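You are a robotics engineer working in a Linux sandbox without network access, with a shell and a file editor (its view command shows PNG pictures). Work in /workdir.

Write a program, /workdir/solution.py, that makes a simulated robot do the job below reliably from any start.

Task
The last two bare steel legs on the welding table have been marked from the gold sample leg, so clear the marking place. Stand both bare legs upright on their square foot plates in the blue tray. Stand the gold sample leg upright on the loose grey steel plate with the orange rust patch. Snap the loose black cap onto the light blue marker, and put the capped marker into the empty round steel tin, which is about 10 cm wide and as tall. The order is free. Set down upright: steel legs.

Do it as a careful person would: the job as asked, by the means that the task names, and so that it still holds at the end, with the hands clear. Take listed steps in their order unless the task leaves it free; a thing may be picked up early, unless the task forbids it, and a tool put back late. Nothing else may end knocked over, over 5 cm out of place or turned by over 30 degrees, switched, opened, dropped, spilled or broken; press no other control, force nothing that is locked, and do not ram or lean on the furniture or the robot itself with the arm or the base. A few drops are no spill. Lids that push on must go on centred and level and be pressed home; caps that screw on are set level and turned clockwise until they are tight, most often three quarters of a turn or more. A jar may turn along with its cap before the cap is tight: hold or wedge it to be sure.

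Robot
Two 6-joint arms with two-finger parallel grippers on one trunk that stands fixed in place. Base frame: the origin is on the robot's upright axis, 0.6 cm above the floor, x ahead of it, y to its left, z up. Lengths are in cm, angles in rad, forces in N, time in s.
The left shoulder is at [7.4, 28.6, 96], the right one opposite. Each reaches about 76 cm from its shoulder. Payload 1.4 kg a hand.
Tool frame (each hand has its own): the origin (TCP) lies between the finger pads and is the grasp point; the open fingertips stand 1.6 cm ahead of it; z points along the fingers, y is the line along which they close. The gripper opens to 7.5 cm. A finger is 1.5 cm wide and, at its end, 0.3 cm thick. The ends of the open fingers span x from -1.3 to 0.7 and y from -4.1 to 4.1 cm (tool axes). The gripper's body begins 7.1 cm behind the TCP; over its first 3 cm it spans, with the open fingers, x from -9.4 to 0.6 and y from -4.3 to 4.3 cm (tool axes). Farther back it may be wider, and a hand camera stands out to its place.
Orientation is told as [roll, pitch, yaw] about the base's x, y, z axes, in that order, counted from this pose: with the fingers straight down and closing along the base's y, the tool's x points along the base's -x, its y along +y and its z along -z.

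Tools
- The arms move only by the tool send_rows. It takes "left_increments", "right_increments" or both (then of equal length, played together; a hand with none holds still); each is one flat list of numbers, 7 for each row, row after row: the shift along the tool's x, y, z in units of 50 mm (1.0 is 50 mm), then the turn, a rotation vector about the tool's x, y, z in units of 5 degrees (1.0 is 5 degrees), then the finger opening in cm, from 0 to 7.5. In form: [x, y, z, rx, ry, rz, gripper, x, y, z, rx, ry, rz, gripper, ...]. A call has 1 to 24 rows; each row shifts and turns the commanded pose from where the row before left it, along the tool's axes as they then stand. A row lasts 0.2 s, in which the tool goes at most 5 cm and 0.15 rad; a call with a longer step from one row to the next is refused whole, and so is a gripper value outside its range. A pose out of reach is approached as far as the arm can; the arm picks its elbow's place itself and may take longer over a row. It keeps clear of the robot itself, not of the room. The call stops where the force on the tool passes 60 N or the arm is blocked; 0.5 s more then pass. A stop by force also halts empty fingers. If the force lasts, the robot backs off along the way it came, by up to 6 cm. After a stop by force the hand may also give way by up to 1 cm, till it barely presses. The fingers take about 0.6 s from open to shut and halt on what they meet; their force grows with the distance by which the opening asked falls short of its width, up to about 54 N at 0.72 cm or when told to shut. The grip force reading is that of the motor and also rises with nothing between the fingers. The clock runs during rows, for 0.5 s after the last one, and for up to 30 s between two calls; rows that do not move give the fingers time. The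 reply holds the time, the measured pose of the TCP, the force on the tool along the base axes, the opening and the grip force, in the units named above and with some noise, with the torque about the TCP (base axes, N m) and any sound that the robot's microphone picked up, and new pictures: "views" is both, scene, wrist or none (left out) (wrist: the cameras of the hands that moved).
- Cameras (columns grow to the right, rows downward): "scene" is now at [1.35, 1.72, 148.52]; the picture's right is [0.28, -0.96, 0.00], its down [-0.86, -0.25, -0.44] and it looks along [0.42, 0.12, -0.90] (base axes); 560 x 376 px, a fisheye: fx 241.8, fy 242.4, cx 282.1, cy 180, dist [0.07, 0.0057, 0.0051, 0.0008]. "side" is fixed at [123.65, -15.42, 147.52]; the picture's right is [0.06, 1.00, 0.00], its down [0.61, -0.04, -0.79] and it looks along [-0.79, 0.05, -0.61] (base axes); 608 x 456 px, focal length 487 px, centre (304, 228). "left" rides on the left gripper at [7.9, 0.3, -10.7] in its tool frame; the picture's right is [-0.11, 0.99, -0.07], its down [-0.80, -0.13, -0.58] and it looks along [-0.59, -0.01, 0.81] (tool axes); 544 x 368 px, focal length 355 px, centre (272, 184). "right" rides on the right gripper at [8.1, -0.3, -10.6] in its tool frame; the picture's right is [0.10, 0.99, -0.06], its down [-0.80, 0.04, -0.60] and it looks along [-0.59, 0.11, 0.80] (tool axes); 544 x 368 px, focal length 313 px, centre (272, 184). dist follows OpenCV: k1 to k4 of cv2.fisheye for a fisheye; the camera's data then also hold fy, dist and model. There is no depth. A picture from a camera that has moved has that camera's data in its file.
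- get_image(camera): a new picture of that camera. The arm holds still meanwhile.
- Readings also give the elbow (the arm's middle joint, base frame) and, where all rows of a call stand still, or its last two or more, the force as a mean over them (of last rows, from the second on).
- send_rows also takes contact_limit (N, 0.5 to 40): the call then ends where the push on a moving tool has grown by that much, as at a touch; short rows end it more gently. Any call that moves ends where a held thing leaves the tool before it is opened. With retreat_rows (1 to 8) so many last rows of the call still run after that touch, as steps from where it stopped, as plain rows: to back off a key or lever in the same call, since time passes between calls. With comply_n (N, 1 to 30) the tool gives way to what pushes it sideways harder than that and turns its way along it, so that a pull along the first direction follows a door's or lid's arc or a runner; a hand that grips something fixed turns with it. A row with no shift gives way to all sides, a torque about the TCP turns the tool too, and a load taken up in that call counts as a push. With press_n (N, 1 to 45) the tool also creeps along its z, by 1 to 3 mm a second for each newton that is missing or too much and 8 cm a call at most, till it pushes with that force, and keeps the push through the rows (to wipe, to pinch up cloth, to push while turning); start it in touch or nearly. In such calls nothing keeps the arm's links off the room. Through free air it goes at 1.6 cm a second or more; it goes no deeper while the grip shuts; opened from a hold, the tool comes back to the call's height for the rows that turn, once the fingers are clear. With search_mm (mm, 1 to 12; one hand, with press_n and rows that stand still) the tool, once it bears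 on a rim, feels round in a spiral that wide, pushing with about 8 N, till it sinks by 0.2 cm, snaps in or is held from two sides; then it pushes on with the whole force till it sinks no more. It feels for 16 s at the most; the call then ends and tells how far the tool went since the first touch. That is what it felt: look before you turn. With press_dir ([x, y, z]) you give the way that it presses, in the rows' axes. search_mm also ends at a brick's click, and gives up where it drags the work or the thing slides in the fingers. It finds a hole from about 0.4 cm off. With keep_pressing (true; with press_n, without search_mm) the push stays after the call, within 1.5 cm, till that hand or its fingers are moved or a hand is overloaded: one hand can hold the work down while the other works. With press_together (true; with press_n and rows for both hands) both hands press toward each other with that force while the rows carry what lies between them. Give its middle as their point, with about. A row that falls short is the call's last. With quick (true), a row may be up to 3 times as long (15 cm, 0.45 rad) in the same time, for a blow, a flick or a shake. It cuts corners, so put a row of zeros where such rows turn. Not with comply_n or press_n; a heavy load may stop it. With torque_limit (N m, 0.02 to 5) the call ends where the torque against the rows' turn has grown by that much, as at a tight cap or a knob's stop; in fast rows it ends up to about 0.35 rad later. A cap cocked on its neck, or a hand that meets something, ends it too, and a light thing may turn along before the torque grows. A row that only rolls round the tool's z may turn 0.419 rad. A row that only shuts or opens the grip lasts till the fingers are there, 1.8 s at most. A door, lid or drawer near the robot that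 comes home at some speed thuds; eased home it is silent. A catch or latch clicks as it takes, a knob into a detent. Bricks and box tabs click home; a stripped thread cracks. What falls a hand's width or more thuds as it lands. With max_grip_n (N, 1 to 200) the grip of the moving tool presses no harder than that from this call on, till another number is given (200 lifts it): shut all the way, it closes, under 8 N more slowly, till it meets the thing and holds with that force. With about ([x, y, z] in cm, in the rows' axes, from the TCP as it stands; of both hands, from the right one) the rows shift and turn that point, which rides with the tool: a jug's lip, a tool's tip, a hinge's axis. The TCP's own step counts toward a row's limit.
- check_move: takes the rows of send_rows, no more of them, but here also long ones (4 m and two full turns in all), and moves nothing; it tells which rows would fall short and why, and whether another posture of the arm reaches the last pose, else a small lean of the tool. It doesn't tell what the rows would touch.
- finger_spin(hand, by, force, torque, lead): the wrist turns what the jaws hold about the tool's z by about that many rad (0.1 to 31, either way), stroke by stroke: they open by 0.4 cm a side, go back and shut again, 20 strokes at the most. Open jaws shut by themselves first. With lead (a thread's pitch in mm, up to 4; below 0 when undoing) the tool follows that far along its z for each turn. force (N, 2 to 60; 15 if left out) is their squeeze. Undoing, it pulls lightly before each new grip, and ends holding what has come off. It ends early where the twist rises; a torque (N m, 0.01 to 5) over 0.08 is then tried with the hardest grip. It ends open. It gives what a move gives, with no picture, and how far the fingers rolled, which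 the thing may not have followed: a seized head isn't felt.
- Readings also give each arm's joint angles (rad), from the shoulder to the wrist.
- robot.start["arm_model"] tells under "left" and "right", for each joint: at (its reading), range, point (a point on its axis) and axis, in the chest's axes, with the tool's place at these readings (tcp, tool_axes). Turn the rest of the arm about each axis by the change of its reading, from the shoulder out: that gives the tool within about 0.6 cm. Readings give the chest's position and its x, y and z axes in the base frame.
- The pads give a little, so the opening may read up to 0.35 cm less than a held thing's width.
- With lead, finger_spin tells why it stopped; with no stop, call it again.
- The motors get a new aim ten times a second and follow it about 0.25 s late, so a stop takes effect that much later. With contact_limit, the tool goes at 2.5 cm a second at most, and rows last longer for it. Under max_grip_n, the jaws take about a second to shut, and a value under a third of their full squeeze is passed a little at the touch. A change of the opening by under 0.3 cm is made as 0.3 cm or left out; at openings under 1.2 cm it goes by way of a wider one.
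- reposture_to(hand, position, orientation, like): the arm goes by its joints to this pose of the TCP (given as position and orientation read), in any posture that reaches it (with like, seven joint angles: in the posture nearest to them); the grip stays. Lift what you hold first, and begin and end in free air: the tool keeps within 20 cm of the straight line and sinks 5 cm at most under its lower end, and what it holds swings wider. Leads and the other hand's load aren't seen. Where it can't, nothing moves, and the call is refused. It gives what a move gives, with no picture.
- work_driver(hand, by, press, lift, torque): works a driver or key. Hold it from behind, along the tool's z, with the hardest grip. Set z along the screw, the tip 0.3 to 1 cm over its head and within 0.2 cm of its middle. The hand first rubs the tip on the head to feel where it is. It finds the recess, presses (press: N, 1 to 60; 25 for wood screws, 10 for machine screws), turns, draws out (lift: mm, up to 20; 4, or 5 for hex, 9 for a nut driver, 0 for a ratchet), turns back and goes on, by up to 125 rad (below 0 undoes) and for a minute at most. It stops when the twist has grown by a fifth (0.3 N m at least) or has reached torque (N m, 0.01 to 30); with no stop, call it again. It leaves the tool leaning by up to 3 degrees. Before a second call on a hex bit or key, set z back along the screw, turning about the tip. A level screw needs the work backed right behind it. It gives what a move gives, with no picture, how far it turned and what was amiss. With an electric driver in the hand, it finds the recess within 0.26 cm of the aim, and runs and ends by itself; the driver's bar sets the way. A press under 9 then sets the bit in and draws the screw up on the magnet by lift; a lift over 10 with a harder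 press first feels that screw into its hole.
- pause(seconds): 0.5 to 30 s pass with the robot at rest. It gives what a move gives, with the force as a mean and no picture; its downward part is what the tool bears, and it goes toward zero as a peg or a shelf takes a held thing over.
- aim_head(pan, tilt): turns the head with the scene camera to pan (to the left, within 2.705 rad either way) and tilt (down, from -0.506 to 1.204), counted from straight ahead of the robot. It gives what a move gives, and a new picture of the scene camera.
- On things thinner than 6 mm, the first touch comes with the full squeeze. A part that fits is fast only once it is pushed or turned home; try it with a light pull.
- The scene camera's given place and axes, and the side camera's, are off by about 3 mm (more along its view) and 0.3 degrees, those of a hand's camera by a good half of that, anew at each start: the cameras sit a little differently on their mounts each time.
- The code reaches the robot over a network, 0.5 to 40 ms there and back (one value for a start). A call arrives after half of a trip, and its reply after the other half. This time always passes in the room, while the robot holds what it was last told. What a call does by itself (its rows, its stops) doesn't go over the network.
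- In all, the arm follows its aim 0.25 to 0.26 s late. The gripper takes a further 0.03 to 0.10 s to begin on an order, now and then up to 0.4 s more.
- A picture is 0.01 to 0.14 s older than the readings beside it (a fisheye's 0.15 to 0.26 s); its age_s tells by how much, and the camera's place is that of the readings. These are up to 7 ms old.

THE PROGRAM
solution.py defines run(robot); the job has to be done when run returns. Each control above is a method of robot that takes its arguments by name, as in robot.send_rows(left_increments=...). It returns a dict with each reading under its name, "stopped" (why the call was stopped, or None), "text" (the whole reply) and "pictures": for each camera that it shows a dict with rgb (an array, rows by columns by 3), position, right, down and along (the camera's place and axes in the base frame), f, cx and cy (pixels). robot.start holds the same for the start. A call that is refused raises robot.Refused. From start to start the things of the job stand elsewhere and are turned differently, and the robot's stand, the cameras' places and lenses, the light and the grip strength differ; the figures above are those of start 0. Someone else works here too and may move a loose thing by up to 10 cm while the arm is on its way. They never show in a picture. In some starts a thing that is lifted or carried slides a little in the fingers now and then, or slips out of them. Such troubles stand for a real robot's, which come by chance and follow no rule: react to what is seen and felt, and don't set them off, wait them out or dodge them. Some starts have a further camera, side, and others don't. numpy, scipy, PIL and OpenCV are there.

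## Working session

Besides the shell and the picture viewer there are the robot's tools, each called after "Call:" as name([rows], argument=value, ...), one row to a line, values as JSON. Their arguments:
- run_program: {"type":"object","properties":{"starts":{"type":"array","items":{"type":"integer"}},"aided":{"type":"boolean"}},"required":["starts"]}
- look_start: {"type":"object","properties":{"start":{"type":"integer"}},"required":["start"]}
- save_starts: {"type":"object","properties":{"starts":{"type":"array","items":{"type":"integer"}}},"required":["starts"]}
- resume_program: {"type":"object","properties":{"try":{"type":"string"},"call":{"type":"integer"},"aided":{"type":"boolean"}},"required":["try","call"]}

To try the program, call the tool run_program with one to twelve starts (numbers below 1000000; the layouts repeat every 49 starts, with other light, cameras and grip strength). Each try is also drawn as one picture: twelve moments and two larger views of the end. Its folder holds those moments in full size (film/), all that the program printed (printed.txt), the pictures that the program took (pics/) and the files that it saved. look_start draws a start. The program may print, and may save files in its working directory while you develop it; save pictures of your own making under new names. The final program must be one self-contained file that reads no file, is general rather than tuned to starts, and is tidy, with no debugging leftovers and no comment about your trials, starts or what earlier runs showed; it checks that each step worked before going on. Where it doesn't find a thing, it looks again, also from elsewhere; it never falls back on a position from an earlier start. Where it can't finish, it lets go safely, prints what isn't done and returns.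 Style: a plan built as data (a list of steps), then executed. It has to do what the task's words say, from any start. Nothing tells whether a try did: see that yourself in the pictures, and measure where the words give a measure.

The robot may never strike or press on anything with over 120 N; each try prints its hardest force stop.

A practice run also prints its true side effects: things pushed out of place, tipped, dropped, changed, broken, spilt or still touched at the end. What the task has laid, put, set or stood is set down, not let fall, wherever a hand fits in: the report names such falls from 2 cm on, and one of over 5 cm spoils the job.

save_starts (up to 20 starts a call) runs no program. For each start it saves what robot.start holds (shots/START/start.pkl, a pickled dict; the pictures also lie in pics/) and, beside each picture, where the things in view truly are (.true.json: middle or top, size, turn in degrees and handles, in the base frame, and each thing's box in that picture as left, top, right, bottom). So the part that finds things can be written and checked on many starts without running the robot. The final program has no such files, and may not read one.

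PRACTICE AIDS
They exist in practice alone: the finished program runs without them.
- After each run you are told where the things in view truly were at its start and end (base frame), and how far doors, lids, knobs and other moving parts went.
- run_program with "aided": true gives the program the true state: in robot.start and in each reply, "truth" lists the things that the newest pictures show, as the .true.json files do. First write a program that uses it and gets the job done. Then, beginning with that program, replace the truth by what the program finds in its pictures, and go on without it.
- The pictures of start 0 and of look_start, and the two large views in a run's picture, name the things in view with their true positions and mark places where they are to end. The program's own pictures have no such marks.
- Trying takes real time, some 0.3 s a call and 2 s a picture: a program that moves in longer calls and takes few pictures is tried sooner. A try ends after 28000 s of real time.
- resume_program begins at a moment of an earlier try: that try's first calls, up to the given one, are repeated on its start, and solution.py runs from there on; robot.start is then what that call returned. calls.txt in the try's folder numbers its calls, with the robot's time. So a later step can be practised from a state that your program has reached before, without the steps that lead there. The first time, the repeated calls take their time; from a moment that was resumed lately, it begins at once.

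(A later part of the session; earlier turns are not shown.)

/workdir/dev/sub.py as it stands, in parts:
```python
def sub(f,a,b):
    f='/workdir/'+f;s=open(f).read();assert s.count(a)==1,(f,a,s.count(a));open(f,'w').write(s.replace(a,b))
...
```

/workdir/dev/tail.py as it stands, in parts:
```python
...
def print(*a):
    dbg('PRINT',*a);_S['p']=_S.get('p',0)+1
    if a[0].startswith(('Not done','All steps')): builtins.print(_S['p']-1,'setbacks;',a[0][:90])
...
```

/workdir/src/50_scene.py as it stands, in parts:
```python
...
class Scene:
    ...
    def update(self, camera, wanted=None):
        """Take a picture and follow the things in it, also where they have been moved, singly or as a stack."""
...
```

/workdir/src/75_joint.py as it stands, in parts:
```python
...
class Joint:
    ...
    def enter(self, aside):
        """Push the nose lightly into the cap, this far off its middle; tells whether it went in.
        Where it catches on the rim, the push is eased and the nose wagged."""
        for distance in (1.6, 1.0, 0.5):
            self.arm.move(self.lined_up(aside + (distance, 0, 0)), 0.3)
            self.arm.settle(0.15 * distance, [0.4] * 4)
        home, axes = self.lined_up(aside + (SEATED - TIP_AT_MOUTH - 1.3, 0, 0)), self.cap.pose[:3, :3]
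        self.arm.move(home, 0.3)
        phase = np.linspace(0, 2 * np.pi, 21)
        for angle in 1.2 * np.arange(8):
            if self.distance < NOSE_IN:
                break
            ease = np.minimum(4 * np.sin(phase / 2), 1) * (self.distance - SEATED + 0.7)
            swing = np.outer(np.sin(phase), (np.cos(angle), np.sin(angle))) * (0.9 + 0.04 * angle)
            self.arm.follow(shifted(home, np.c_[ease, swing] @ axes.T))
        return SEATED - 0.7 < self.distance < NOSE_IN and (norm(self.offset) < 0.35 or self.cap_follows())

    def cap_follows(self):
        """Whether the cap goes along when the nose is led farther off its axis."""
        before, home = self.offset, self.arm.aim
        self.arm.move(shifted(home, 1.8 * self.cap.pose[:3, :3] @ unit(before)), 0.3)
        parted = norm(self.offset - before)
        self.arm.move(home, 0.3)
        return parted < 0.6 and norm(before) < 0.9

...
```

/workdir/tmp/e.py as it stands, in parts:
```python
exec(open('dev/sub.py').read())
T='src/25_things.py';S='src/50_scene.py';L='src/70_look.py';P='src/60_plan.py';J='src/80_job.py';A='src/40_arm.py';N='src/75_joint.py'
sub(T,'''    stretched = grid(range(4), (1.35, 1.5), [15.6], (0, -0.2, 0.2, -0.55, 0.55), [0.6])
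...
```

```bash
cd /workdir && cat src/40_arm.py
```

```text
# ---------------------------------------------------------------- the arms

STIFFNESS = np.array([8000.0, 8000, 8000, 1000, 1000, 1000])  # N cm per rad
FRICTION = np.array([4.5, 10, 7.5, 6.5, 6.5, 5.5]) / 1000  # rad by which a joint trails its command
JOINT_ERROR = (0.025, 0.035, 0.045, 0.055, 0.055, 0.05)
SHIFT, DRIFT = (0.2, 0.2, 0.2), (0.15, 0.15, 0.15, 0.007, 0.007, 0.007)
OPEN = 7.5


class Setback(Exception):
    """Something didn't go as it should; the step is begun anew."""


class Link:
    """The robot, with its latest readings and the sounds heard so far."""

    def __init__(self, robot):
        self.robot, self.reading, self.sounds = robot, dict(robot.start), ""

    def call(self, name, **arguments):
        try:
            reply = getattr(self.robot, name)(**arguments)
        except self.robot.Refused as refusal:
            raise Setback(f"{name} was refused: {refusal}") from None
        self.reading.update(reply)
        self.sounds += str(reply.get("heard") or "")
        return reply

    def drive(self, ways):
        """Command each of the arms through its poses, all in step."""
        for first in range(0, min(map(len, ways.values())), 24):
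            reply = self.call("send_rows", **{arm.side + "_increments": arm.rows(poses[first:first + 24])
                                              for arm, poses in ways.items()})
            if reply["stopped"] or "out of reach" in reply["text"]:
                for arm in ways:
                    arm.halt()
                raise Setback(reply["stopped"] or "a pose was out of reach")


class Arm:
    """One arm. Its poses are true ones: the readings corrected by what the cameras have shown.
    The soft joints are commanded ahead of the goal by their friction and by the force to put out."""

    def __init__(self, link, estimate, side):
        self.link, self.estimate, self.side = link, estimate, side
        self.kinematics = Kinematics(link.reading, side)
        self.command = read_pose(link.reading, side)
        self.camera = inv(self.command) @ told_pose(link.reading["pictures"][side])
        self.goal = self.seen_from = self.angles
        self.opening, self.grip_gap, self.held = OPEN, OPEN, None
        self.trim, self.drag, self.lead = np.zeros((3, 6))
        self.unload()
        self.offsets, self.shift, self.drift = map(estimate.add, (JOINT_ERROR, SHIFT, DRIFT))
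        self.forget()

    @property
    def angles(self):
        return self.kinematics.angles(read_pose(self.link.reading, self.side))

    @property
    def gap(self):
        return self.link.reading[self.side + "_finger_gap"]

    @property
    def pose(self):
        return self.pose_at(self.angles, self.estimate.mean)

    @property
    def aim(self):
        return self.pose_at(self.goal, self.estimate.mean)

    @property
    def error(self):
        return (self.pose - self.aim)[:3, 3]

    @property
    def softness(self):
        """How far the tool sinks under a newton."""
        return self.aim[2, 3] - self.pose_at(self.goal - self.give(self.goal), self.estimate.mean)[2, 3]

    def pose_at(self, angles, state):
        pose = self.kinematics.pose(angles + state[..., self.offsets])
        return shifted(pose, state[..., self.shift]) @ nudge(state[..., self.drift])

    def angles_for(self, poses):
        state = self.estimate.mean
        poses = shifted(poses @ inv(nudge(state[self.drift])), -state[self.shift])
        return self.kinematics.angles(poses) - state[self.offsets]

    def balls(self, hand):
        return np.vstack([link_balls(self.kinematics, self.angles), carried(self.pose, hand)])

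    def forget(self):
        """Know no more of the readings' error than that it is small in the middle of the arm's field."""
        self.estimate.fade(np.r_[self.offsets, self.shift, self.drift], JOINT_ERROR + SHIFT + DRIFT, 0)
        middle = hand_pose(self.kinematics.base + (44, 0, -16), 0, 0.3)
        angles = self.kinematics.angles(middle)
        self.estimate.impose(lambda state: (self.pose_at(angles, state) - middle)[..., :3, 3], 0.5)

    def age(self):
        """Part of the readings' error changes with the posture."""
        self.estimate.fade(self.drift, DRIFT, 0.98 * np.exp(-norm(self.angles - self.seen_from)))
        self.seen_from = self.angles

    def unload(self):
        """The arm puts out the force lift at the lift point of its tool, along the lift way."""
        self.lift, self.lift_point, self.lift_way = 0.0, np.zeros(3), UP

    def give(self, angles):
        """How far each joint yields for a newton put out."""
        true_angles = angles + self.estimate.mean[self.offsets]
        return self.kinematics.torques(true_angles, self.lift_point, self.lift_way) / STIFFNESS

    def friction(self, angles):
        """It grows with the force put out and, at the shoulder, with the arm's reach."""
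        reach = norm((self.kinematics.chain(angles)[0][3] - self.kinematics.base)[:2])
        return FRICTION * (1, reach / 34, 1, 1, 1, 1) * (1 + self.drag) + 0.07 * abs(self.lift * self.give(angles))

    def commands(self, angles, lifts):
        angles = np.array(angles)
        return self.kinematics.pose(angles + self.trim + np.reshape(lifts, (-1, 1)) * self.give(angles))

    def rows(self, poses):
        steps, self.command = inv([self.command, *poses[:-1]]) @ poses, poses[-1]
        return np.c_[steps[:, :3, 3] / 5, turn_vector(steps[:, :3, :3]) / np.radians(5),
                     np.full(len(steps), self.opening)].ravel().tolist()

    def send(self, angles, lifts=None):
        stations = [self.command, *self.commands(angles, self.lift if lifts is None else lifts)]
        self.link.drive({self: np.vstack([straight(a, b, 4.4) for a, b in zip(stations, stations[1:])])})

    def halt(self):
        """Make the pose that the arm has got to its commanded one."""
        reading = self.link.reading
        self.command, self.goal = read_pose(reading, self.side), self.angles
        self.lift = max(self.lift, 0) * (self.gap > 0.6)
        self.link.call("reposture_to", hand=self.side, position=reading[self.side + "_position"],
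                       orientation=reading[self.side + "_orientation"])

    def follow(self, poses, lift=None):
        """Go through the poses, while the upward force put out changes evenly to lift."""
        stations = self.angles_for(np.array(poses))
        kept = np.exp(-(norm(stations[-1] - self.goal) / 0.6) ** 2)
        self.trim, self.drag, self.lead = kept * self.trim, kept * self.drag, 0
        commands = []
        for previous, angles in zip([self.angles, *stations], stations):
            self.lead = np.clip(self.lead + (angles - previous) / 0.003, -1, 1)
            commands.append(angles + self.lead * self.friction(angles))
        lift = self.lift if lift is None else lift
        lifts = np.r_[np.linspace(self.lift, lift, len(commands) + 1)[1:], [lift] * 3]
        self.goal, self.lift = stations[-1], lift
        self.send(commands + [commands[-1]] * 2 + [self.goal], lifts)

    def move(self, pose, step=1.5, lift=None):
        self.follow(straight(self.aim, pose, step), lift)

    def settle(self, tolerance=0.1, learning=(0.2, 0.4, 0.4, 0.4, 0.4, 0.4)):
        """Jog the joints that miss the goal. What they miss is put down in part to an offset, the trim,
        and in part to more or less friction, the drag."""
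        for part in learning:
            distance, angle = apart(self.pose, self.aim)
            if max(distance, 12 * angle) < tolerance:
                break
            miss = self.goal - self.angles
            self.trim = np.clip(self.trim + part * miss, -0.025, 0.025)
            self.drag = np.clip(self.drag + part * miss * self.lead / FRICTION, -0.8, 1)
            self.lead = np.clip(miss / 0.0015, -1, 1)
            jog = self.goal + self.lead * self.friction(self.goal)
            self.send([jog, jog, self.goal])

    def weigh(self):
        """Match the force put out to the load, by how far the tool hangs below its aim."""
        for _ in range(3):
            self.settle(0.4, (0, 0))
            if abs(self.error[2]) < 0.3:
                break
            self.follow([self.aim] * 2, np.clip(self.lift - 0.8 * self.error[2] / self.softness, 2, 14))

    def fingers(self, opening):
        self.opening = opening
        self.send([self.goal] * 5)
        self.grip_gap = self.gap

    def grip_changed(self):
        """Whether the fingers have moved on what they hold since this was last asked."""
        before, self.grip_gap = self.grip_gap, self.gap
        return abs(self.gap - before) > 0.08

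    def touch(self, distance, doubt=2.0):
        """Go down by about this distance till something holds the tool up, and rest there; False if nothing does.
        What the tool stays behind is taken off the force put out, so that it keeps its slant."""
        weight, level = self.lift, self.aim[2, 3] - distance
        bearing = 1.3 + 0.25 * weight * self.softness
        while self.aim[2, 3] > level - doubt:
            self.move(shifted(self.aim, -np.clip(self.aim[2, 3] - level, 0.55 * bearing, 3) * UP), 0.6)
            lag = self.error[2]
            self.goal, self.lift = self.angles_for(shifted(self.aim, lag * UP)), self.lift - lag / self.softness
            if (weight - self.lift) * self.softness > bearing and lag > 0.35 * bearing:
                self.send([self.goal], np.array([max(self.lift, 0)]))
                self.lift = max(self.lift, 0)
                return True
        self.lift = weight
        return False
```

```bash
cd /workdir && export OPENBLAS_NUM_THREADS=1 && python3 - <<'E'
import pickle
L=pickle.load(open('runs/030_start359/log.pkl','rb'))
for i,(n,k,r) in enumerate(L):
    if 150<=i<=199 or 272<=i<=290:
        t=[t for t in r.get('truth') or [] if t['name']=='marker']
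        print(i,n,list(k)[0][:5],r['left_position'],r['left_orientation'],r['left_finger_gap'],r['left_force'],[(x['centre'],x['yaw'],x.get('tilt')) for x in t], r.get('heard') or '')
E
ls runs/030_start359/pics | sed -n 30,50p
```

```text
055_left.png
057_left.json
057_left.png
064_right.json
064_right.png
068_right.json
068_right.png
076_left.json
076_left.png
078_left.json
078_left.png
096_left.json
096_left.png
097_scene.json
097_scene.png
111_left.json
111_left.png
113_left.json
113_left.png
116_left.json
116_left.pngTraceback (most recent call last):
  File "<stdin>", line 6, in <module>
KeyError: 'left_position'
```

```bash
cd /workdir && export OPENBLAS_NUM_THREADS=1 && python3 - <<'E'
import pickle
L=pickle.load(open('runs/030_start359/log.pkl','rb'))
for i,(n,k,r) in enumerate(L):
    if 151<=i<=153 or 163<=i<=173 or 186<=i<=199 or 284<=i<=290:
        t=[t for t in r.get('truth') or [] if t['name']=='marker']
        print(i,n,list(k)[0][:5],r.get('left_position'),r.get('left_orientation'),r.get('left_finger_gap'),r.get('left_force'),[(x['centre'],x['yaw'],x.get('tilt')) for x in t], r.get('heard') or '')
E
```

```text
151 send_rows left_ [37.76, 2.72, 79.5] [0.011, -0.511, -0.073] 3.98 [2.3, -3.0, -0.7] [([45.5, 2.0, 71.8], -92.0, 90)] 
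152 get_image camer None None None None [([45.5, 2.0, 71.8], -92.0, 90)] 
153 send_rows left_ [38.23, 2.5, 77.45] [0.019, -0.518, -0.077] 3.98 [-2.3, 3.3, 0.6] [([45.5, 2.0, 71.8], -92.0, 90)] 
163 send_rows left_ [40.29, 2.22, 72.61] [0.015, -0.524, -0.073] 3.98 [1.3, 0.3, 1.8] [([39.7, 3.2, 71.8], -92.0, 90)] 
164 send_rows left_ [40.35, 2.12, 72.62] [0.01, -0.525, -0.072] 1.26 [1.7, -1.2, 1.4] [([39.6, 1.9, 71.8], 90.0, 90)] 
165 send_rows left_ [40.43, 2.21, 72.61] [0.005, -0.529, -0.064] 1.26 [-0.9, 0.9, 0.6] [([39.6, 1.9, 71.8], 89.0, 90)] 
166 send_rows left_ [40.18, 2.39, 75.36] [0.017, -0.52, -0.072] 1.22 [0.9, -1.2, -0.2] [([39.4, 2.2, 74.5], 103.0, 91)] 
167 send_rows left_ [37.66, 42.54, 95.8] [-0.009, -0.187, 0.529] 1.22 [4.2, 0.2, -1.7] [([36.7, 42.1, 95.1], -153.0, 110)] 
168 send_rows left_ [29.76, 52.11, 100.99] [-0.011, -0.227, 0.723] 1.22 [1.4, 2.2, 0.2] [([28.8, 51.7, 100.1], -141.0, 108)] 
169 send_rows right [29.76, 52.11, 100.99] [-0.011, -0.227, 0.723] 1.22 [1.7, 2.1, 1.5] [([28.8, 51.7, 100.1], -141.0, 108)] 
170 send_rows right [29.76, 52.11, 100.99] [-0.011, -0.227, 0.723] 1.22 [2.0, 1.3, 1.3] [([28.8, 51.7, 100.1], -141.0, 108)] 
171 send_rows right [29.76, 52.11, 100.99] [-0.011, -0.227, 0.723] 1.22 [2.0, 1.9, 1.2] [([28.8, 51.7, 100.1], -142.0, 108)] 
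172 get_image camer None None None None [([28.8, 51.7, 100.1], -142.0, 108)] 
173 send_rows right [29.76, 52.11, 100.99] [-0.011, -0.227, 0.723] 1.22 [2.3, 2.1, 1.4] [([28.8, 51.7, 100.1], -142.0, 108)] 
186 send_rows right [29.76, 52.11, 100.99] [-0.011, -0.227, 0.723] 1.22 [1.4, 2.0, 1.3] [([28.8, 51.7, 100.1], -142.0, 108)] 
187 send_rows right [29.76, 52.1, 100.99] [-0.011, -0.227, 0.723] 1.22 [1.7, 2.1, 0.5] [([28.8, 51.7, 100.1], -142.0, 108)] 
188 send_rows right [29.76, 52.11, 100.99] [-0.011, -0.227, 0.723] 1.22 [1.9, 1.7, 1.2] [([28.8, 51.7, 100.1], -142.0, 108)] 
189 send_rows right [29.76, 52.1, 100.99] [-0.011, -0.227, 0.723] 1.22 [2.0, 1.5, 0.1] [([28.8, 51.7, 100.1], -142.0, 108)] 
190 send_rows right [29.76, 52.1, 100.99] [-0.011, -0.227, 0.723] 1.22 [1.6, 1.3, 1.5] [([28.8, 51.7, 100.1], -142.0, 108)] 
191 send_rows right [29.76, 52.1, 100.99] [-0.011, -0.227, 0.723] 1.22 [1.4, 1.7, 1.7] [([28.8, 51.7, 100.1], -142.0, 108)] 
192 send_rows left_ [43.82, 19.43, 99.76] [-0.146, -0.682, -0.81] 1.22 [4.5, -0.7, 2.8] [([43.1, 19.8, 98.8], -77.0, 83)] 
193 send_rows left_ [30.24, -1.13, 99.65] [-0.284, -0.95, -1.625] 1.22 [2.4, -1.9, 0.7] [([29.8, -0.9, 98.2], -121.0, 69)] 
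194 send_rows left_ [31.65, -4.18, 94.03] [-0.295, -0.941, -1.62] 1.22 [3.7, -1.4, 0.4] [([31.3, -3.9, 92.6], -122.0, 69)] 
195 send_rows left_ [31.94, -4.37, 94.2] [-0.285, -0.949, -1.621] 1.22 [2.2, -0.3, 0.3] [([31.6, -4.1, 92.8], -121.0, 68)] 
196 aim_head pan [31.94, -4.37, 94.2] [-0.285, -0.949, -1.621] 1.22 [2.6, -0.5, 0.1] [([31.6, -4.1, 92.8], -121.0, 68)] 
197 get_image camer None None None None [([31.6, -4.1, 92.8], -121.0, 68)] 
198 get_image camer None None None None [([31.6, -4.1, 92.8], -121.0, 68)] 
199 send_rows left_ [35.35, -1.42, 102.64] [-0.284, -0.944, -1.62] 1.22 [4.2, -0.6, 2.4] [([34.9, -1.2, 101.2], -121.0, 69)] 
284 send_rows left_ [38.14, 7.67, 72.61] [-0.005, -0.55, -0.909] 1.22 [2.9, -1.6, 0.8] [([37.7, 8.2, 71.8], 40.0, 90)] 
285 send_rows left_ [38.12, 7.66, 72.59] [-0.003, -0.549, -0.911] 1.22 [1.4, -1.2, 2.3] [([37.7, 8.2, 71.8], 40.0, 90)] 
286 send_rows left_ [38.64, 8.11, 72.67] [0.016, -0.552, -0.911] 4.01 [1.8, 0.5, 1.7] [([37.4, 8.0, 71.8], 40.0, 90)] 
287 send_rows left_ [35.84, 10.01, 78.5] [-0.01, -0.527, -0.908] 4.01 [-0.6, -0.2, -0.4] [([37.4, 8.0, 71.8], 40.0, 90)] 
288 get_image camer None None None None [([37.4, 8.0, 71.8], 40.0, 90)] 
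289 send_rows left_ [44.6, 43.6, 94.72] [-0.179, -0.656, 0.396] 4.01 [3.4, 1.6, -1.3] [([37.4, 8.0, 71.8], 40.0, 90)] 
290 send_rows left_ [5.91, 58.51, 102.53] [-0.113, -0.375, 1.786] 4.01 [2.0, 0.1, -4.0] [([37.4, 8.0, 71.8], 40.0, 90)] 
```

```bash
cd /workdir && export OPENBLAS_NUM_THREADS=1 && python3 - <<'E'
import pickle
L=pickle.load(open('runs/030_start359/log.pkl','rb'))
for i,(n,k,r) in enumerate(L):
    if 149<=i<=164:
        t=[t for t in r.get('truth') or [] if t['name']=='marker']
        print(i,n,r.get('time'),r.get('left_position'),[(x['centre'],x['yaw'],x.get('tilt')) for x in t], r.get('heard') or '')
E
cat > dev/moves.py <<'E'
import pickle,sys,glob,numpy as np
N=['fresh steel leg','marked steel leg','gold sample leg','blue steel tray','rusty plate','marker','marker cap','quench tin']
for d in sorted(glob.glob('runs/%s_start*'%sys.argv[1])):
    try: L=pickle.load(open(d+'/log.pkl','rb'))
    except Exception: continue
    P={};R={}
    for i,(n,k,r) in enumerate(L):
        R.update(r)
        for t in r.get('truth') or []:
            if t['name'] in N:
                c=np.array(t.get('centre',t.get('top')))
                if t['name'] in P and np.linalg.norm(c-P[t['name']])>1.5 and abs(c[2]-P[t['name']][2])<0.15 and c[2]<85:
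                    D={s:np.linalg.norm(c-R[s+'_position']) for s in('left','right')};s=min(D,key=D.get)
                    if R[s+'_finger_gap']>2.6 or D[s]>14: print(d[5:],i,t['name'],'by %.1f'%np.linalg.norm(c-P[t['name']]),'hand %.1f'%np.linalg.norm(P[t['name']]-R[s+'_position']),'gap',R[s+'_finger_gap'],'prev',L[i-1][0][:3],L[i-2][0][:3],'next',L[i+1][0][:3] if i+1<len(L) else '')
                P[t['name']]=c
E
python3 dev/moves.py 030; python3 dev/moves.py 028
```

```text
149 send_rows 381.6 [27.83, 14.21, 94.51] [([45.5, 2.0, 71.8], -92.0, 90)] 
150 get_image None None [([45.5, 2.0, 71.8], -92.0, 90)] 
151 send_rows 386.2 [37.76, 2.72, 79.5] [([45.5, 2.0, 71.8], -92.0, 90)] 
152 get_image None None [([45.5, 2.0, 71.8], -92.0, 90)] 
153 send_rows 388.2 [38.23, 2.5, 77.45] [([45.5, 2.0, 71.8], -92.0, 90)] 
154 send_rows 390.3 [39.95, 2.42, 73.6] [([39.7, 3.2, 71.8], -92.0, 90)] 
155 send_rows 391.4 [40.03, 2.32, 73.67] [([39.7, 3.2, 71.8], -92.0, 90)] 
156 send_rows 392.6 [40.37, 2.13, 73.92] [([39.7, 3.2, 71.8], -92.0, 90)] 
157 send_rows 393.9 [40.13, 2.4, 73.65] [([39.7, 3.2, 71.8], -92.0, 90)] 
158 send_rows 395.0 [40.29, 2.34, 73.79] [([39.7, 3.2, 71.8], -92.0, 90)] 
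159 send_rows 396.6 [40.31, 2.38, 72.86] [([39.7, 3.2, 71.8], -92.0, 90)] 
160 send_rows 398.1 [40.35, 2.31, 72.6] [([39.7, 3.2, 71.8], -92.0, 90)] 
161 send_rows 399.6 [40.32, 2.3, 72.57] [([39.7, 3.2, 71.8], -92.0, 90)] 
162 send_rows 401.2 [40.28, 2.24, 72.53] [([39.7, 3.2, 71.8], -92.0, 90)] 
163 send_rows 401.9 [40.29, 2.22, 72.61] [([39.7, 3.2, 71.8], -92.0, 90)] 
164 send_rows 403.6 [40.35, 2.12, 72.62] [([39.6, 1.9, 71.8], 90.0, 90)] 
030_start356 313 gold sample leg by 5.9 hand 14.1 gap 6.97 prev sen sen next get
030_start359 154 marker by 5.9 hand 5.8 gap 3.98 prev sen get next sen
030_start360 22 fresh steel leg by 6.5 hand 14.2 gap 7.49 prev get sen next get
030_start361 167 marker by 7.9 hand 10.0 gap 4.0 prev get sen next get
028_start334 257 marker cap by 1.6 hand 9.8 gap 2.97 prev sen sen next sen
028_start336 191 marker by 9.7 hand 9.4 gap 3.98 prev get sen next sen
028_start342 243 gold sample leg by 6.0 hand 13.1 gap 6.98 prev get sen next get
```

```bash
cd /workdir && cp -r src tmp/src_030 && python3 - <<'E'
exec(open('dev/sub.py').read())
import glob
f='src/75_joint.py'
s=open(f).read()
s=s.replace("and (norm(self.offset) < 0.35 or self.cap_follows())","and self.cap_follows()").replace("return parted < 0.6 and norm(before) < 0.9","return max(parted, norm(before)) < 0.9")
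open(f,'w').write(s)
E
grep -n "cap_follows\|parted" src/75_joint.py; grep -n -A3 "^def unit" src/10_geometry.py; ./build.sh final; python3 dev/lint.py; cat build.sh; wc solution.py; sed -n 1,600p solution.py
```

```text
65:        return SEATED - 0.7 < self.distance < NOSE_IN and self.cap_follows()
67:    def cap_follows(self):
71:        parted = norm(self.offset - before)
73:        return max(parted, norm(before)) < 0.9
45:def unit(vectors):
46-    return vectors / np.maximum(norm(vectors, axis=-1, keepdims=True), 1e-9)
47-
48-
unused def run
blank runs [] trailing 0
#!/bin/sh
cd /workdir; cat src/*.py > solution.py; [ "$1" = final ] || cat dev/tail.py $@ >> solution.py; python3 -m py_compile solution.py
  2176  12055 105033 solution.py
"""Clear the marking place: legs into the tray and onto the plate, capped marker into the tin."""

from contextlib import suppress
from dataclasses import dataclass, replace
from functools import cached_property

import cv2
import numpy as np
from numpy.linalg import inv, norm
from scipy import ndimage
from scipy.spatial import ConvexHull
from scipy.spatial.transform import Rotation

SIDES = ("left", "right")
UP = np.array([0.0, 0.0, 1.0])
FINGERS_DOWN = np.diag([-1.0, 1.0, -1.0])


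# ---------------------------------------------------------------- geometry

def turn(vector):
    """Rotation matrix of a rotation vector."""
    vector = np.array(vector, float)
    return Rotation.from_rotvec(vector.reshape(-1, 3)).as_matrix().reshape(vector.shape + (3,))


def turn_vector(rotation):
    return Rotation.from_matrix(rotation).as_rotvec()


def frame(place, rotation=np.eye(3)):
    """A 4 x 4 pose. Like most functions here, it also takes stacks."""
    pose = np.zeros(np.broadcast_shapes(np.shape(place)[:-1], rotation.shape[:-2]) + (4, 4))
    pose[..., :3, :3], pose[..., :3, 3], pose[..., 3, 3] = rotation, place, 1
    return pose


def flat(x, y, z, yaw):
    x, y, z, yaw = np.broadcast_arrays(x, y, z, yaw)
    return frame(np.stack([x, y, z], -1), turn(yaw[..., None] * UP))


def nudge(twist):
    return frame(twist[..., :3], turn(twist[..., 3:]))


def yaw_of(pose):
    return np.arctan2(pose[..., 1, 0], pose[..., 0, 0])


def shifted(pose, shift):
    """The pose moved along the base axes."""
    return frame(pose[..., :3, 3] + shift, pose[..., :3, :3])


def apply(pose, points):
    """Points (n, 3) carried by one pose or by a stack of poses."""
    return np.asarray(points) @ np.swapaxes(pose[..., :3, :3], -1, -2) + pose[..., None, :3, 3]


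def unit(vectors):
    return vectors / np.maximum(norm(vectors, axis=-1, keepdims=True), 1e-9)


def dot(a, b):
    return (a * b).sum(-1)


def wrap(angle, period=2 * np.pi):
    return (angle + period / 2) % period - period / 2


def apart(a, b):
    """Distance and angle between two poses."""
    return norm(a[:3, 3] - b[:3, 3]), norm(turn_vector(a[:3, :3].T @ b[:3, :3]))


def blend(a, b, part):
    """The pose that lies this part of the way from a to b."""
    vector = turn_vector(a[:3, :3].T @ b[:3, :3])
    return frame(a[:3, 3] + part * (b[:3, 3] - a[:3, 3]), a[:3, :3] @ turn(part * vector))


def straight(a, b, step):
    """Poses after a, up to b, at most step cm (and step / 30 rad) apart."""
    distance, angle = apart(a, b)
    count = int(max(distance, 30 * angle) / step) + 1
    return np.array([blend(a, b, (i + 1) / count) for i in range(count)])


def grid(*axes):
    return np.stack(np.meshgrid(*axes, indexing="ij"), -1).reshape(-1, len(axes))


def span(reach, step):
    return step * np.arange(-round(reach / step), round(reach / step) + 1)


def pinch(margin, least, enough):
    """The cost of a margin: 0 if it is enough, rising to 3 at the least, and infinite below that."""
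    return np.where(margin > least, 3 * np.clip((enough - margin) / (enough - least), 0, 1) ** 2, np.inf)


def hand_pose(place, heading, tilt=0.0, lean=0.0):
    """Fingers down, then tilted toward the heading and leant to its left."""
    turns = np.stack(np.broadcast_arrays(heading, lean, np.negative(tilt)), -1)
    return frame(place, Rotation.from_euler("ZXY", turns).as_matrix() @ FINGERS_DOWN)


def hand_turns(pose):
    """Heading, tilt and lean of a tool pose."""
    heading, lean, tilt = Rotation.from_matrix(pose[..., :3, :3] @ FINGERS_DOWN).as_euler("ZXY").T
    return heading, -tilt, lean


def read_pose(reading, side):
    rotation = Rotation.from_euler("xyz", reading[side + "_orientation"]).as_matrix()
    return frame(reading[side + "_position"], rotation @ FINGERS_DOWN)


class Kinematics:
    """Closed-form kinematics of an arm. Its angles are azimuth, shoulder, elbow,
    wrist pitch, wrist swing and roll; the methods also take stacks."""

    def __init__(self, start, side):
        model = start["arm_model"][side]
        real = norm(model["axis"], axis=1) > 0.5
        axes, points = np.array(model["axis"])[real], np.array(model["point"])[real]
        points = points + start["chest position"]
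        tool = frame(np.add(model["tcp"], start["chest position"]),
                     Rotation.from_matrix(np.transpose(model["tool_axes"])).as_matrix())
        wrist = points[5] + dot(points[4] - points[5], axes[5]) * axes[5]
        self.base = np.array([*points[0, :2], points[1, 2]])
        self.offset = norm(points[1] - self.base)
        self.upper, self.fore = norm(np.diff(points[1:4], axis=0), axis=1)
        self.neck = norm(wrist - points[3])
        self.wrist = apply(inv(tool), [wrist])[0]
        now = self.angles(tool)
        across = np.array([-np.sin(now[0]), np.cos(now[0]), 0])
        own_axes = [UP, across, across, across, np.cross(wrist - points[3], across), tool[:3, 2]]
        travel = (np.array(model["range"]) - np.array(model["at"])[:, None])[real]
        self.limits = np.sort(now[:, None] + np.sign(dot(axes, own_axes))[:, None] * travel)
        self.limits[2, 0] = 0.15

    def angles(self, pose):
        """Angles for a tool pose; out of reach, the elbow's angle is 0."""
        along = pose[..., :3, 2]
        wrist = pose[..., :3, :3] @ self.wrist + pose[..., :3, 3] - self.base
        azimuth = np.arctan2(wrist[..., 1], wrist[..., 0])
        out = unit(wrist * (1, 1, 0))
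        across = np.cross(UP, out)
        neck = unit(along - dot(along, across)[..., None] * across)
        hinge = np.cross(neck, across)
        roll = np.arctan2(-dot(hinge, pose[..., :3, 1]), dot(hinge, pose[..., :3, 0]))
        chord = wrist - self.neck * neck - self.offset * out
        cosine = (dot(chord, chord) - self.upper ** 2 - self.fore ** 2) / (2 * self.upper * self.fore)
        elbow = np.arccos(np.clip(cosine, -1, 1))
        shoulder = (np.arctan2(dot(chord, out), chord[..., 2])
                    - np.arctan2(self.fore * np.sin(elbow), self.upper + self.fore * np.cos(elbow)))
        pitch = wrap(np.arctan2(dot(neck, out), neck[..., 2]) - shoulder - elbow)
        swing = np.arcsin(np.clip(dot(along, across), -1, 1))
        return np.stack([azimuth, shoulder, elbow, pitch, swing, wrap(roll + np.pi)], -1)

    def chain(self, angles):
        """Shoulder, elbow, pitch joint and wrist points, the swing axis and the tool pose."""
        azimuth, shoulder, elbow, pitch, swing, roll = np.moveaxis(np.asarray(angles), -1, 0)[..., None]
        out = np.concatenate([np.cos(azimuth), np.sin(azimuth), 0 * azimuth], -1)
        across = np.cross(UP, out)
        points, slope = [self.base + self.offset * out], 0
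        for length, bend in ((self.upper, shoulder), (self.fore, elbow), (self.neck, pitch)):
            slope = slope + bend
            link = np.sin(slope) * out + np.cos(slope) * UP
            points.append(points[-1] + length * link)
        hinge = np.cross(link, across)
        z = np.cos(swing) * link + np.sin(swing) * across
        x = -np.cos(roll) * hinge - np.sin(roll) * np.cross(z, hinge)
        axes = np.stack([x, np.cross(z, x), z], -1)
        return points, hinge, frame(points[-1] - axes @ self.wrist, axes)

    def pose(self, angles):
        return self.chain(angles)[2]

    def margin(self, angles):
        """How far the tightest joint is from its limit; below 0 the pose can't be had."""
        return np.minimum(angles - self.limits[:, 0], self.limits[:, 1] - angles).min(-1)

    def torques(self, angles, point, force):
        """Joint torques (N cm) that put out a force at a point of the tool."""
        (shoulder, elbow, pitch, wrist), hinge, pose = self.chain(angles)
        place = pose[..., :3, :3] @ point + pose[..., :3, 3]
        across = np.cross(UP, unit(shoulder - self.base))
        joints = ((self.base, UP), (shoulder, across), (elbow, across), (pitch, across),
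                  (wrist, hinge), (wrist, pose[..., :3, 2]))
        return np.stack([dot(axis, np.cross(place - pivot, force)) for pivot, axis in joints], -1)


# ---------------------------------------------------------------- shapes and free space

AMPLE = 6.0


@dataclass
class Solid:
    """A box, with its upright corners rounded; with a wall, a tube open at both ends."""
    pose: np.ndarray
    half: np.ndarray
    corner: float = 0.0
    wall: float = 0.0

    def at(self, pose):
        return Solid(pose @ self.pose, self.half, self.corner, self.wall)

    def distance(self, points):
        beyond = abs((points - self.pose[:3, 3]) @ self.pose[:3, :3]) - self.half
        around = corner_distance(beyond[..., 0] + self.corner, beyond[..., 1] + self.corner) - self.corner
        if self.wall:
            around = abs(around + self.wall / 2) - self.wall / 2
        return corner_distance(around, beyond[..., 2])

    def hides(self, points, eye):
        """Whether the box lies between the eye and each point."""
        origin = (eye - self.pose[:3, 3]) @ self.pose[:3, :3]
        rays = (points - eye) @ self.pose[:3, :3] + 1e-9
        low, high = (0.03 - self.half - origin) / rays, (self.half - 0.03 - origin) / rays
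        enter, leave = np.minimum(low, high).max(-1), np.maximum(low, high).min(-1)
        return (enter < leave) & (enter < 1) & (leave > 0)


@dataclass
class Cluster:
    """Balls (x, y, z, radius) as one solid."""
    balls: np.ndarray

    def distance(self, points):
        return (norm(points[..., None, :] - self.balls[:, :3], axis=-1) - self.balls[:, 3]).min(-1)


def corner_distance(a, b):
    return np.hypot(np.maximum(a, 0), np.maximum(b, 0)) + np.minimum(np.maximum(a, b), 0)


def block(low, high, corner=0.0, wall=0.0):
    return Solid(frame(np.add(low, high) / 2), np.subtract(high, low) / 2, corner, wall)


def beads(a, b, count):
    """A row of balls (x, y, z, radius) from a to b."""
    return np.linspace(a, b, count)


def clearance(balls, solids, floor=-np.inf):
    """Least gap between each set of balls and the solids or the floor, up to AMPLE."""
    centres, radii = balls[..., :3], balls[..., 3]
    middles = centres.mean(1)
    sizes = (norm(centres - middles[:, None], axis=-1) + radii).max(1)
    gaps = np.minimum((centres[..., 2] - radii - floor).min(1), AMPLE)
    for solid in solids:
        near = solid.distance(middles) - sizes < gaps
        gaps[near] = np.minimum(gaps[near], (solid.distance(centres[near]) - radii[near]).min(1))
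    return gaps


def carried(pose, balls):
    centres = apply(pose, balls[:, :3])
    return np.concatenate([centres, np.broadcast_to(balls[:, 3:], centres.shape[:-1] + (1,))], -1)


SHELF = block((-10, -42.5, 77), (16.3, 42.5, 85.8))
TRUNK = [SHELF, block((-7, -3, 85), (-1, 3, 160), 3),
         block((2, 26, 85), (10, 34, 100), 4), block((2, -34, 85), (10, -26, 100), 4)]
FINGER_BALLS = np.array([
    (-0.2, 0.15, 0.85, 0.75), (-0.6, 0.3, -0.7, 1.3), (-0.4, 0.6, -2.6, 1.3), (-2.5, 0.6, -2.8, 1.4),
    (-0.6, 1.5, -5.2, 1.8), (-3.2, 1.5, -5.0, 1.8), (-5.8, 1.5, -5.6, 1.7), (-8.3, 1.5, -6.3, 1.6)])
PALM_BALLS = np.vstack([
    grid((-7.8, -4.4, -1.0), (-2.8, 0, 2.8), [-8.3], [1.9]),
    beads((-4.4, 0, -11, 3.2), (-4.4, 0, -18, 3.3), 3),
    beads((1, 0, -12, 1.0), (6, 0, -12, 1.0), 3), (8.9, 0, -11.9, 2.1)])


def hand_balls(opening):
    finger = FINGER_BALLS + (0, opening / 2, 0, 0)
    return np.vstack([finger, finger * (1, -1, 1, 1), PALM_BALLS])


def link_balls(kinematics, angles):
    """Balls that cover the arm from the shoulder to the wrist's motor."""
    (shoulder, elbow, pitch, wrist), hinge, _ = kinematics.chain(angles)
    centres = [shoulder + part * (elbow - shoulder) for part in (0.1, 0.3, 0.55, 0.8)]
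    centres += [elbow + part * (pitch - elbow) for part in (0, 0.25, 0.5, 0.75, 1)]
    centres = np.stack(centres + [wrist + 6.5 * hinge], -2)
    radii = np.array([4.0, 4.0, 4.0, 4.5, 8.0, 7.5, 6.0, 5.0, 4.6, 4.0])[:, None]
    return np.concatenate([centres, np.broadcast_to(radii, centres.shape[:-1] + (1,))], -1)


def through(stations, to_poses):
    """Tool poses about 2 cm apart along the stations, given in coordinates that to_poses reads."""
    def at(parts):
        return to_poses(np.transpose([np.interp(parts, range(len(stations)), column) for column in stations.T]))

    parts = np.linspace(0, len(stations) - 1, 17)
    steps = np.diff(at(parts), axis=0)
    lengths = np.cumsum([0, *np.maximum(norm(steps[:, :3, 3], axis=1), 20 * norm(steps[:, :3, :3], axis=(1, 2)))])
    return at(np.interp(np.linspace(0, lengths[-1], int(lengths[-1] / 2) + 2), lengths, parts))


@dataclass
class Space:
    """Where one arm, with this opening and load, may go among the solids and over the floor."""
    kinematics: Kinematics
    offsets: np.ndarray
    solids: list
    floor: float
    opening: float
    load: np.ndarray = None

    def margin(self, angles):
        return self.kinematics.margin(angles - self.offsets * (1, 1, 0, 1, 1, 1))

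    def room(self, poses, angles):
        """Clearance of arm, hand and load at each tool pose."""
        parts = [carried(poses, balls) for balls in (hand_balls(self.opening), self.load) if balls is not None]
        shoulder, elbow = (point[:, None] for point in self.kinematics.chain(angles)[0][:2])
        hand = np.concatenate(parts, 1)
        offsets, upper = hand[..., :3] - shoulder, elbow - shoulder
        along = np.clip(dot(offsets, upper) / dot(upper, upper), 0, 1)[..., None]
        own = (norm(offsets - along * upper, axis=-1) - hand[..., 3] - 3.5).min(1)
        parts.append(link_balls(self.kinematics, angles)[:, 3:])
        return np.min([own] + [clearance(balls, self.solids, self.floor) for balls in parts], 0)

    def strain(self, ways):
        """How awkward each row of tool poses is: 0 at best, infinite where it can't be had."""
        strain = np.zeros(len(ways))
        for poses in np.swapaxes(ways, 0, 1):
            able = np.isfinite(strain)
            strain[able] = np.maximum(strain[able], pinch(self.margin(self.kinematics.angles(poses[able])), 0.05, 0.4))
        able = np.isfinite(strain)
        room = [self.room(poses, self.kinematics.angles(poses)) for poses in np.swapaxes(ways[able], 0, 1)]
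        strain[able] += pinch(np.min(room, 0), 0.3, 3.5)
        return strain

    def polar(self, pose):
        """The wrist's reach and azimuth, and the tool's height and turns."""
        x, y, _ = apply(pose, [self.kinematics.wrist])[0] - self.kinematics.base
        heading, tilt, lean = hand_turns(pose)
        azimuth = np.arctan2(y, x)
        return np.array([np.hypot(x, y), azimuth, pose[2, 3], wrap(heading - azimuth), tilt, lean])

    def from_polar(self, states):
        reach, azimuth, z, heading, tilt, lean = states.T
        x, y, _ = self.kinematics.base
        poses = hand_pose(np.c_[x + reach * np.cos(azimuth), y + reach * np.sin(azimuth), z],
                          heading + azimuth, tilt, lean)
        return shifted(poses, poses[:, :3, :3] @ self.kinematics.wrist * (-1, -1, 0))

    def ways(self, start, goal, level, tries=300):
        """Ways with ever wider detours, round the arm's axis or by its joints. Level ones keep the tilt."""
        styles = [(self.polar, self.from_polar, (8, 0.25, 3, 0.6, 0, 0))] if level else [
            (self.polar, self.from_polar, (8, 0.25, 9, 0.5, 0.4, 0.1)),
            (self.kinematics.angles, self.kinematics.pose, (0.25, 0.25, -0.3, 0.3, 0.3, 0.4))]
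        chance = np.random.default_rng(0)
        detours = chance.normal(size=(tries, 3, 6)) * 0.6 + chance.normal(size=(tries, 1, 6)) * 0.8
        detours[..., 2] = abs(detours[..., 2])
        for detour in detours * np.linspace(0, 1.6, tries)[:, None, None]:
            for to_state, to_poses, spread in styles:
                a, b = to_state(start), to_state(goal)
                yield through(np.vstack([a, a + np.outer((0.12, 0.5, 0.88), b - a) + detour * spread, b]), to_poses)

    def route(self, start, goal, gap, level=False):
        """A short way that keeps this gap, as tool poses, or None."""
        ends = np.array([start, goal])
        slack = min(0.03, self.margin(self.kinematics.angles(ends)).min() - 0.02)
        first, last = self.room(ends, self.kinematics.angles(ends))
        for poses in self.ways(start, goal, level) if last > -0.7 else ():
            angles = self.kinematics.angles(poses)
            if self.margin(angles).min() < slack or abs(np.diff(angles, axis=0)).max() > 0.35:
                continue
            growth = 0.07 * gap * np.arange(len(poses))
            needed = np.minimum(gap, np.minimum(first + growth, last + growth[::-1]) - 0.4)
            if (self.room(poses, angles) >= needed).all():
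                return poses
        return None

    def lowered(self, poses, heights, gap):
        """The way sunk toward these heights wherever that leaves the gap; its end stays."""
        drops, free = np.zeros(len(poses)), np.arange(len(poses)) < len(poses) - 1
        for drop in np.arange(0.5, 6, 0.5):
            sunk = shifted(poses, -drop * UP)
            angles = self.kinematics.angles(sunk)
            free &= (sunk[:, 2, 3] > heights) & (self.margin(angles) > 0.03) & (self.room(sunk, angles) > gap)
            drops += 0.5 * free
        steps = abs(np.subtract.outer(range(len(poses)), range(len(poses))))
        return shifted(poses, np.outer(-(drops + 1.5 * steps).min(1), UP))


# ---------------------------------------------------------------- the things of the job
# An upright thing's origin is the middle of its underside. A leg's post stands on its
# (-x, -y) corner. Marker and cap have theirs mid-axis, with x toward the tip or the mouth.

def pieces(*chains, length=1.6):
    """The polylines cut into pieces (n, 2, 3) of about this length."""
    found = []
    for chain in chains:
        for a, b in zip(chain, chain[1:]):
            points = np.linspace(a, b, max(1, round(norm(np.subtract(b, a)) / length)) + 1)
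            found += zip(points, points[1:])
    return np.array(found)


def rectangle(x, y, z, corner):
    return [[(sign * x, corner - y, z), (sign * x, y - corner, z)] for sign in (-1, 1)] + \
           [[(corner - x, sign * y, z), (x - corner, sign * y, z)] for sign in (-1, 1)]


def unhidden(edges, solids, eye):
    middles = edges.mean(1)
    return edges[~np.any([solid.hides(middles, eye) for solid in solids], 0)]


POST = np.array([-4.0, -4.0, 0.0])
LEG_HEIGHT = 17.8
POST_MARKS = LEG_HEIGHT - 0.8 * np.arange(5)  # short pieces at the top, which is all that a level hand sees
LEG_SOLIDS = [block((-4.8, -4.8, 0), (-3.2, -3.2, LEG_HEIGHT)), block((-4.8, -4.8, 0), (4.8, -3.2, 1.8)),
              block((-4.8, -4.8, 0), (-3.2, 4.8, 1.8)), block((-4.8, -4.8, 0), (4.2, 4.2, 0.2))]
LEG_HALF_EDGES = pieces(
    [*grid([-3.2], [-4.8], POST_MARKS), (-3.2, -4.8, 1.8), (4.8, -4.8, 1.8), (4.8, -3.2, 1.8), (-3.2, -3.2, 1.8)],
    [(-4.8, -4.8, 17.8), (-3.2, -4.8, 17.8), (-3.2, -3.2, 17.8)],
    [(-4.8, -4.8, 0.1), (4.8, -4.8, 0.1), (4.8, -4.8, 1.8)],
    [(-3.2, -3.2, 0.2), (4.8, -3.2, 0.2), (4.8, -3.2, 1.8)], [(4.2, -3.2, 0.1), (4.2, 4.2, 0.1)])
LEG_EDGES = np.vstack([LEG_HALF_EDGES, LEG_HALF_EDGES[..., [1, 0, 2]], pieces(
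    [*grid([-4.8], [-4.8], POST_MARKS), (-4.8, -4.8, 0)], [*grid([-3.2], [-3.2], POST_MARKS), (-3.2, -3.2, 1.8)])])
TRAY_FLOOR = 0.3
TRAY_SOLIDS = [block((-15, -12, 0), (15, -11.7, 4)), block((-15, 11.7, 0), (15, 12, 4)),
               block((-15, -12, 0), (-14.7, 12, 4)), block((14.7, -12, 0), (15, 12, 4)),
               block((-15, -12, 0), (15, 12, TRAY_FLOOR))]
TRAY_EDGES = pieces(*rectangle(14.95, 11.95, 4, 1.5), *rectangle(15, 12, 0, 1.5), length=3)
PLATE_TOP = 0.5
PLATE_SOLIDS = [block((-7.5, -5.5, 0), (7.5, 5.5, PLATE_TOP))]
PLATE_EDGES = pieces(*rectangle(7.5, 5.5, PLATE_TOP, 0.2), length=2)
TIN_RADIUS, TIN_HEIGHT, TIN_FLOOR = 5.0, 10.0, 0.7
TIN_SOLIDS = [block((-5, -5, 0), (5, 5, TIN_HEIGHT), TIN_RADIUS, 0.4),
              block((-5, -5, 0), (5, 5, TIN_FLOOR), TIN_RADIUS)]
MARKER_HALF, MARKER_RADIUS, SHOULDER = 6.3, 0.65, 3.2
CAP_HALF, CAP_RADIUS = 2.3, 0.75


def tin_outline(eye):
    facing = np.arctan2(eye[1], eye[0])
    limb = np.arccos(min(1, TIN_RADIUS / max(norm(eye[:2]), 0.1)))

    def arc(half_angle, count, z):
        angles = facing + np.linspace(-half_angle, half_angle, count + 1)
        return np.c_[TIN_RADIUS * np.cos(angles), TIN_RADIUS * np.sin(angles), 0 * angles + z]

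    chains = [arc(np.pi, 22, TIN_HEIGHT)]
    if limb > 0.5:
        chains += [arc(limb, 9, 0), *zip(arc(limb, 1, 0), arc(limb, 1, TIN_HEIGHT))]
    return pieces(*chains)


def turned_outline(profile, eye, ends):
    """Silhouette of a profile of (x, radius) round the x axis, run so that its inside
    lies on one hand throughout; ends tells which of the two ends to draw."""
    toward = unit(eye * (0, 1, 1))
    beside = np.cross(toward, (1, 0, 0))
    chains = [[(x, 0, 0) + radius * beside for x, radius in profile],
              [(x, 0, 0) - radius * beside for x, radius in profile[::-1]]]
    for sign in ends:
        x, radius = profile[0 if sign < 0 else -1]
        bulge = -toward if sign * (eye[0] - x) > 0 else toward
        chains.append([(x, 0, 0) + radius * (np.cos(a) * sign * beside + np.sin(a) * bulge)
                       for a in np.linspace(0.5, np.pi - 0.5, 4)])
    return pieces(*chains, length=0.8)


BARREL = [(-MARKER_HALF, 0.55), (-6.0, MARKER_RADIUS), (SHOULDER, MARKER_RADIUS)]
NOSE = [(SHOULDER + 0.2, 0.5), (4.6, 0.5), (5.7, 0.2), (MARKER_HALF, 0.12)]
CAP_PROFILE = np.array([(-CAP_HALF, 0.6), (-1.2, CAP_RADIUS), (CAP_HALF, CAP_RADIUS)])
SEATED = SHOULDER + CAP_HALF
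CAPPED_END = SEATED + CAP_HALF


def ring(x, y, z, count=12):
    angles = np.arange(count) * 2 * np.pi / count
    return np.c_[x * np.cos(angles), y * np.sin(angles), np.full(count, z)]


def rod(start, end, radius):
    return [block((start, -radius, -radius), (end, radius, radius))]


@dataclass(frozen=True, eq=False)
class Grip:
    """How a thing is handled: tool poses in its frame with the cost of each, balls that cover it,
    and its bulk, balls that fill the room it takes up."""
    grasps: np.ndarray
    costs: np.ndarray
    opening: float
    balls: np.ndarray
    bulk: np.ndarray
    weight: float = 0.0
    balance: tuple = (0, 0, 0)


def leg_grip():
    """By the post: square to a face, or at full stretch also askew or with the fingertips."""
    plain = grid(range(4), np.arange(-0.3, 1.55, 0.15), (13.8, 15.6), [0], [0])
    stretched = [grid(range(4), [tilt], [15.6], (0, -0.2, 0.2, -0.55, 0.55), [short])
                 for tilt, short in ((1.4, 0.6), (1.58, 0.6), (1.58, 1.0), (1.58, 1.4))]
    face, tilt, height, skew, short = np.vstack([plain, *stretched]).T
    grasps = hand_pose(POST + np.outer(height, UP), face * np.pi / 2 + skew, tilt) @ frame(np.outer(-short, UP))
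    post, sheet = beads((-4, -4, 3, 1.1), (-4, -4, 16.8, 1.1), 8), (-1.6, 0.3, 2.2, 4.1)
    balls = np.vstack([post, grid(span(4, 2), [-4], [1], [1]), grid([-4], sheet, [1], [1]),
                       grid(sheet, sheet, [0.2], [0.25])])
    bulk = np.vstack([post, grid(span(4, 0.8), span(4, 0.8), [1], [1])])
    return Grip(grasps, 0.7 * abs(tilt - 0.3) + 0.6 * (height > 14) + 6 * short + 12 * abs(skew),
                7.0, balls, bulk, 7.5, (-2.4, -2.4, 4.5))


ROUGH = 2.0  # the least cost of a grasp that leaves the thing's pose in doubt


def fingertip_drop(tilt):
    """How far the fingertips reach below the TCP."""
    return 1.55 * np.cos(tilt) + 0.75 * abs(np.sin(tilt))


def rod_grip(start, end, radius, places):
    """From both sides at one of these places, with the fingertips on the table; in a tight spot askew or leaning."""
    plain = grid(places, (0, np.pi), np.arange(-0.2, 0.75, 0.15), [0], [0], [0])
    rough = grid(places, (0, np.pi), (-0.1, 0.25, 0.6), span(0.5, 0.5), span(0.17, 0.17), [ROUGH])
    x, heading, tilt, skew, lean, extra = np.vstack([plain, rough]).T
    behind = (fingertip_drop(tilt) - radius) / np.cos(tilt)
    grasps = hand_pose(np.outer(x, (1, 0, 0)), heading + skew, tilt, lean) @ frame(np.outer(-behind, UP))
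    balls, bulk = (beads((start + radius, 0, 0, radius), (end - radius, 0, 0, radius), round((end - start) / step))
                   for step in (1, 0.3))
    return Grip(grasps, abs(tilt - 0.5) + extra + abs(skew) + 5 * abs(lean), 4.0, balls, bulk)


@dataclass(frozen=True, eq=False)
class Cue:
    """The tint weighs brightness, redness and blueness so that the marked points score
    about 1 more than this part of the plain ones."""
    tint: tuple
    marked: np.ndarray
    plain: np.ndarray
    part: float = 0.6


@dataclass(frozen=True, eq=False)
class Kind:
    """Shape and looks; the plain points of the first cue lie on the table."""
    outline: object
    solids: list
    cues: tuple
    core: float
    rest: float = 0.0
    period: float = 2 * np.pi
    grip: Grip = None
    floor: float = 0.0


ON_FOOT, ON_POST = grid((-1.5, 0.8, 3), (-1.5, 0.8, 3), [0.2]), POST + grid([0], [0], range(3, 18, 2))
ON_BARREL, ON_PLATE = grid(np.linspace(-5.5, 2.5, 9), [0], [0]), grid((-6.3, -5, 5, 6.3), (-4.4, 4.4), [PLATE_TOP])
BARE_LEG = Kind(lambda eye: unhidden(LEG_EDGES, LEG_SOLIDS[:3], eye), LEG_SOLIDS,
                (Cue((-1.5, -9, 2), ON_FOOT, ring(8, 8, 0)), Cue((0, 7, -3), ON_POST, ON_FOOT)), 4, grip=leg_grip())
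GOLD_LEG = replace(BARE_LEG, cues=(Cue((0, -2, -5), ON_FOOT, ring(8, 8, 0)),
                                   Cue((0, -2, -5), ON_POST, ring(4, 4, 11) + POST)))
TRAY = Kind(lambda eye: unhidden(TRAY_EDGES, TRAY_SOLIDS, eye), TRAY_SOLIDS,
            (Cue((0, -4, 4), grid(span(12, 6), (-9, -3, 3, 9), [2]), ring(22, 19, 2)),),
            11, period=np.pi, floor=TRAY_FLOOR)
PLATE = Kind(lambda eye: PLATE_EDGES, PLATE_SOLIDS,
             (Cue((0, -15, 0), ON_PLATE, ring(11, 9, 0)), Cue((0, 3, -0.3), ring(1.5, 1, PLATE_TOP, 6), ON_PLATE)),
             5, period=np.pi, floor=PLATE_TOP)
TIN = Kind(tin_outline, TIN_SOLIDS,
           (Cue((-1.1, 0, 0), np.vstack([ring(3.8, 3.8, z, 8) for z in (1, 9.5)]), ring(9, 9, 5)),), 5, period=0.1)
MARKER = Kind(lambda eye: np.vstack([turned_outline(BARREL, eye, (-1, 1)), turned_outline(NOSE, eye, ())]),
              rod(-MARKER_HALF, MARKER_HALF, MARKER_RADIUS),
              (Cue((0.6, -4.5, 4.5), ON_BARREL, ring(7, 2.4, 0) - (1.5, 0, 0), 0.85),
               Cue((-1, 0, 0), grid((3.8, 4.2, 4.6), [0], [0]), ON_BARREL)), 1, MARKER_RADIUS,
              grip=rod_grip(-MARKER_HALF, MARKER_HALF, MARKER_RADIUS, (-4.5, -1)))
CAPPED_MARKER = replace(
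    MARKER, solids=rod(-MARKER_HALF, CAPPED_END, CAP_RADIUS), rest=0.72,
    grip=rod_grip(-MARKER_HALF, CAPPED_END, 0.72, (-4.5, -1, SEATED + 0.9)),
    outline=lambda eye: np.vstack([turned_outline(BARREL, eye, (-1, 1)),
                                   turned_outline(CAP_PROFILE[::-1] * (-1, 1) + (SEATED, 0), eye, (1,))]))
CAP = Kind(lambda eye: turned_outline(CAP_PROFILE, eye, (-1, 1)), rod(-CAP_HALF, CAP_HALF, CAP_RADIUS),
           (Cue((-1, 0, 0), grid(span(1.8, 0.6), [0], [0]), ring(4, 2.4, 0)),
            Cue((-2, 0, 0), grid(span(1.8, 0.6), [0], [0]), ring(3.6, 2, 0, 24), 0.97)), 0.7, CAP_RADIUS, np.pi,
           rod_grip(-CAP_HALF, CAP_HALF, CAP_RADIUS, [-0.9]))


# ---------------------------------------------------------------- pictures

DIRECTIONS = 16


def sample(image, pixels):
    """Bilinear values of an image at any array of pixels; zero outside."""
    count = pixels.size // 2
    sheet = np.zeros((count // 256 + 1, 256, 2), np.float32)
```

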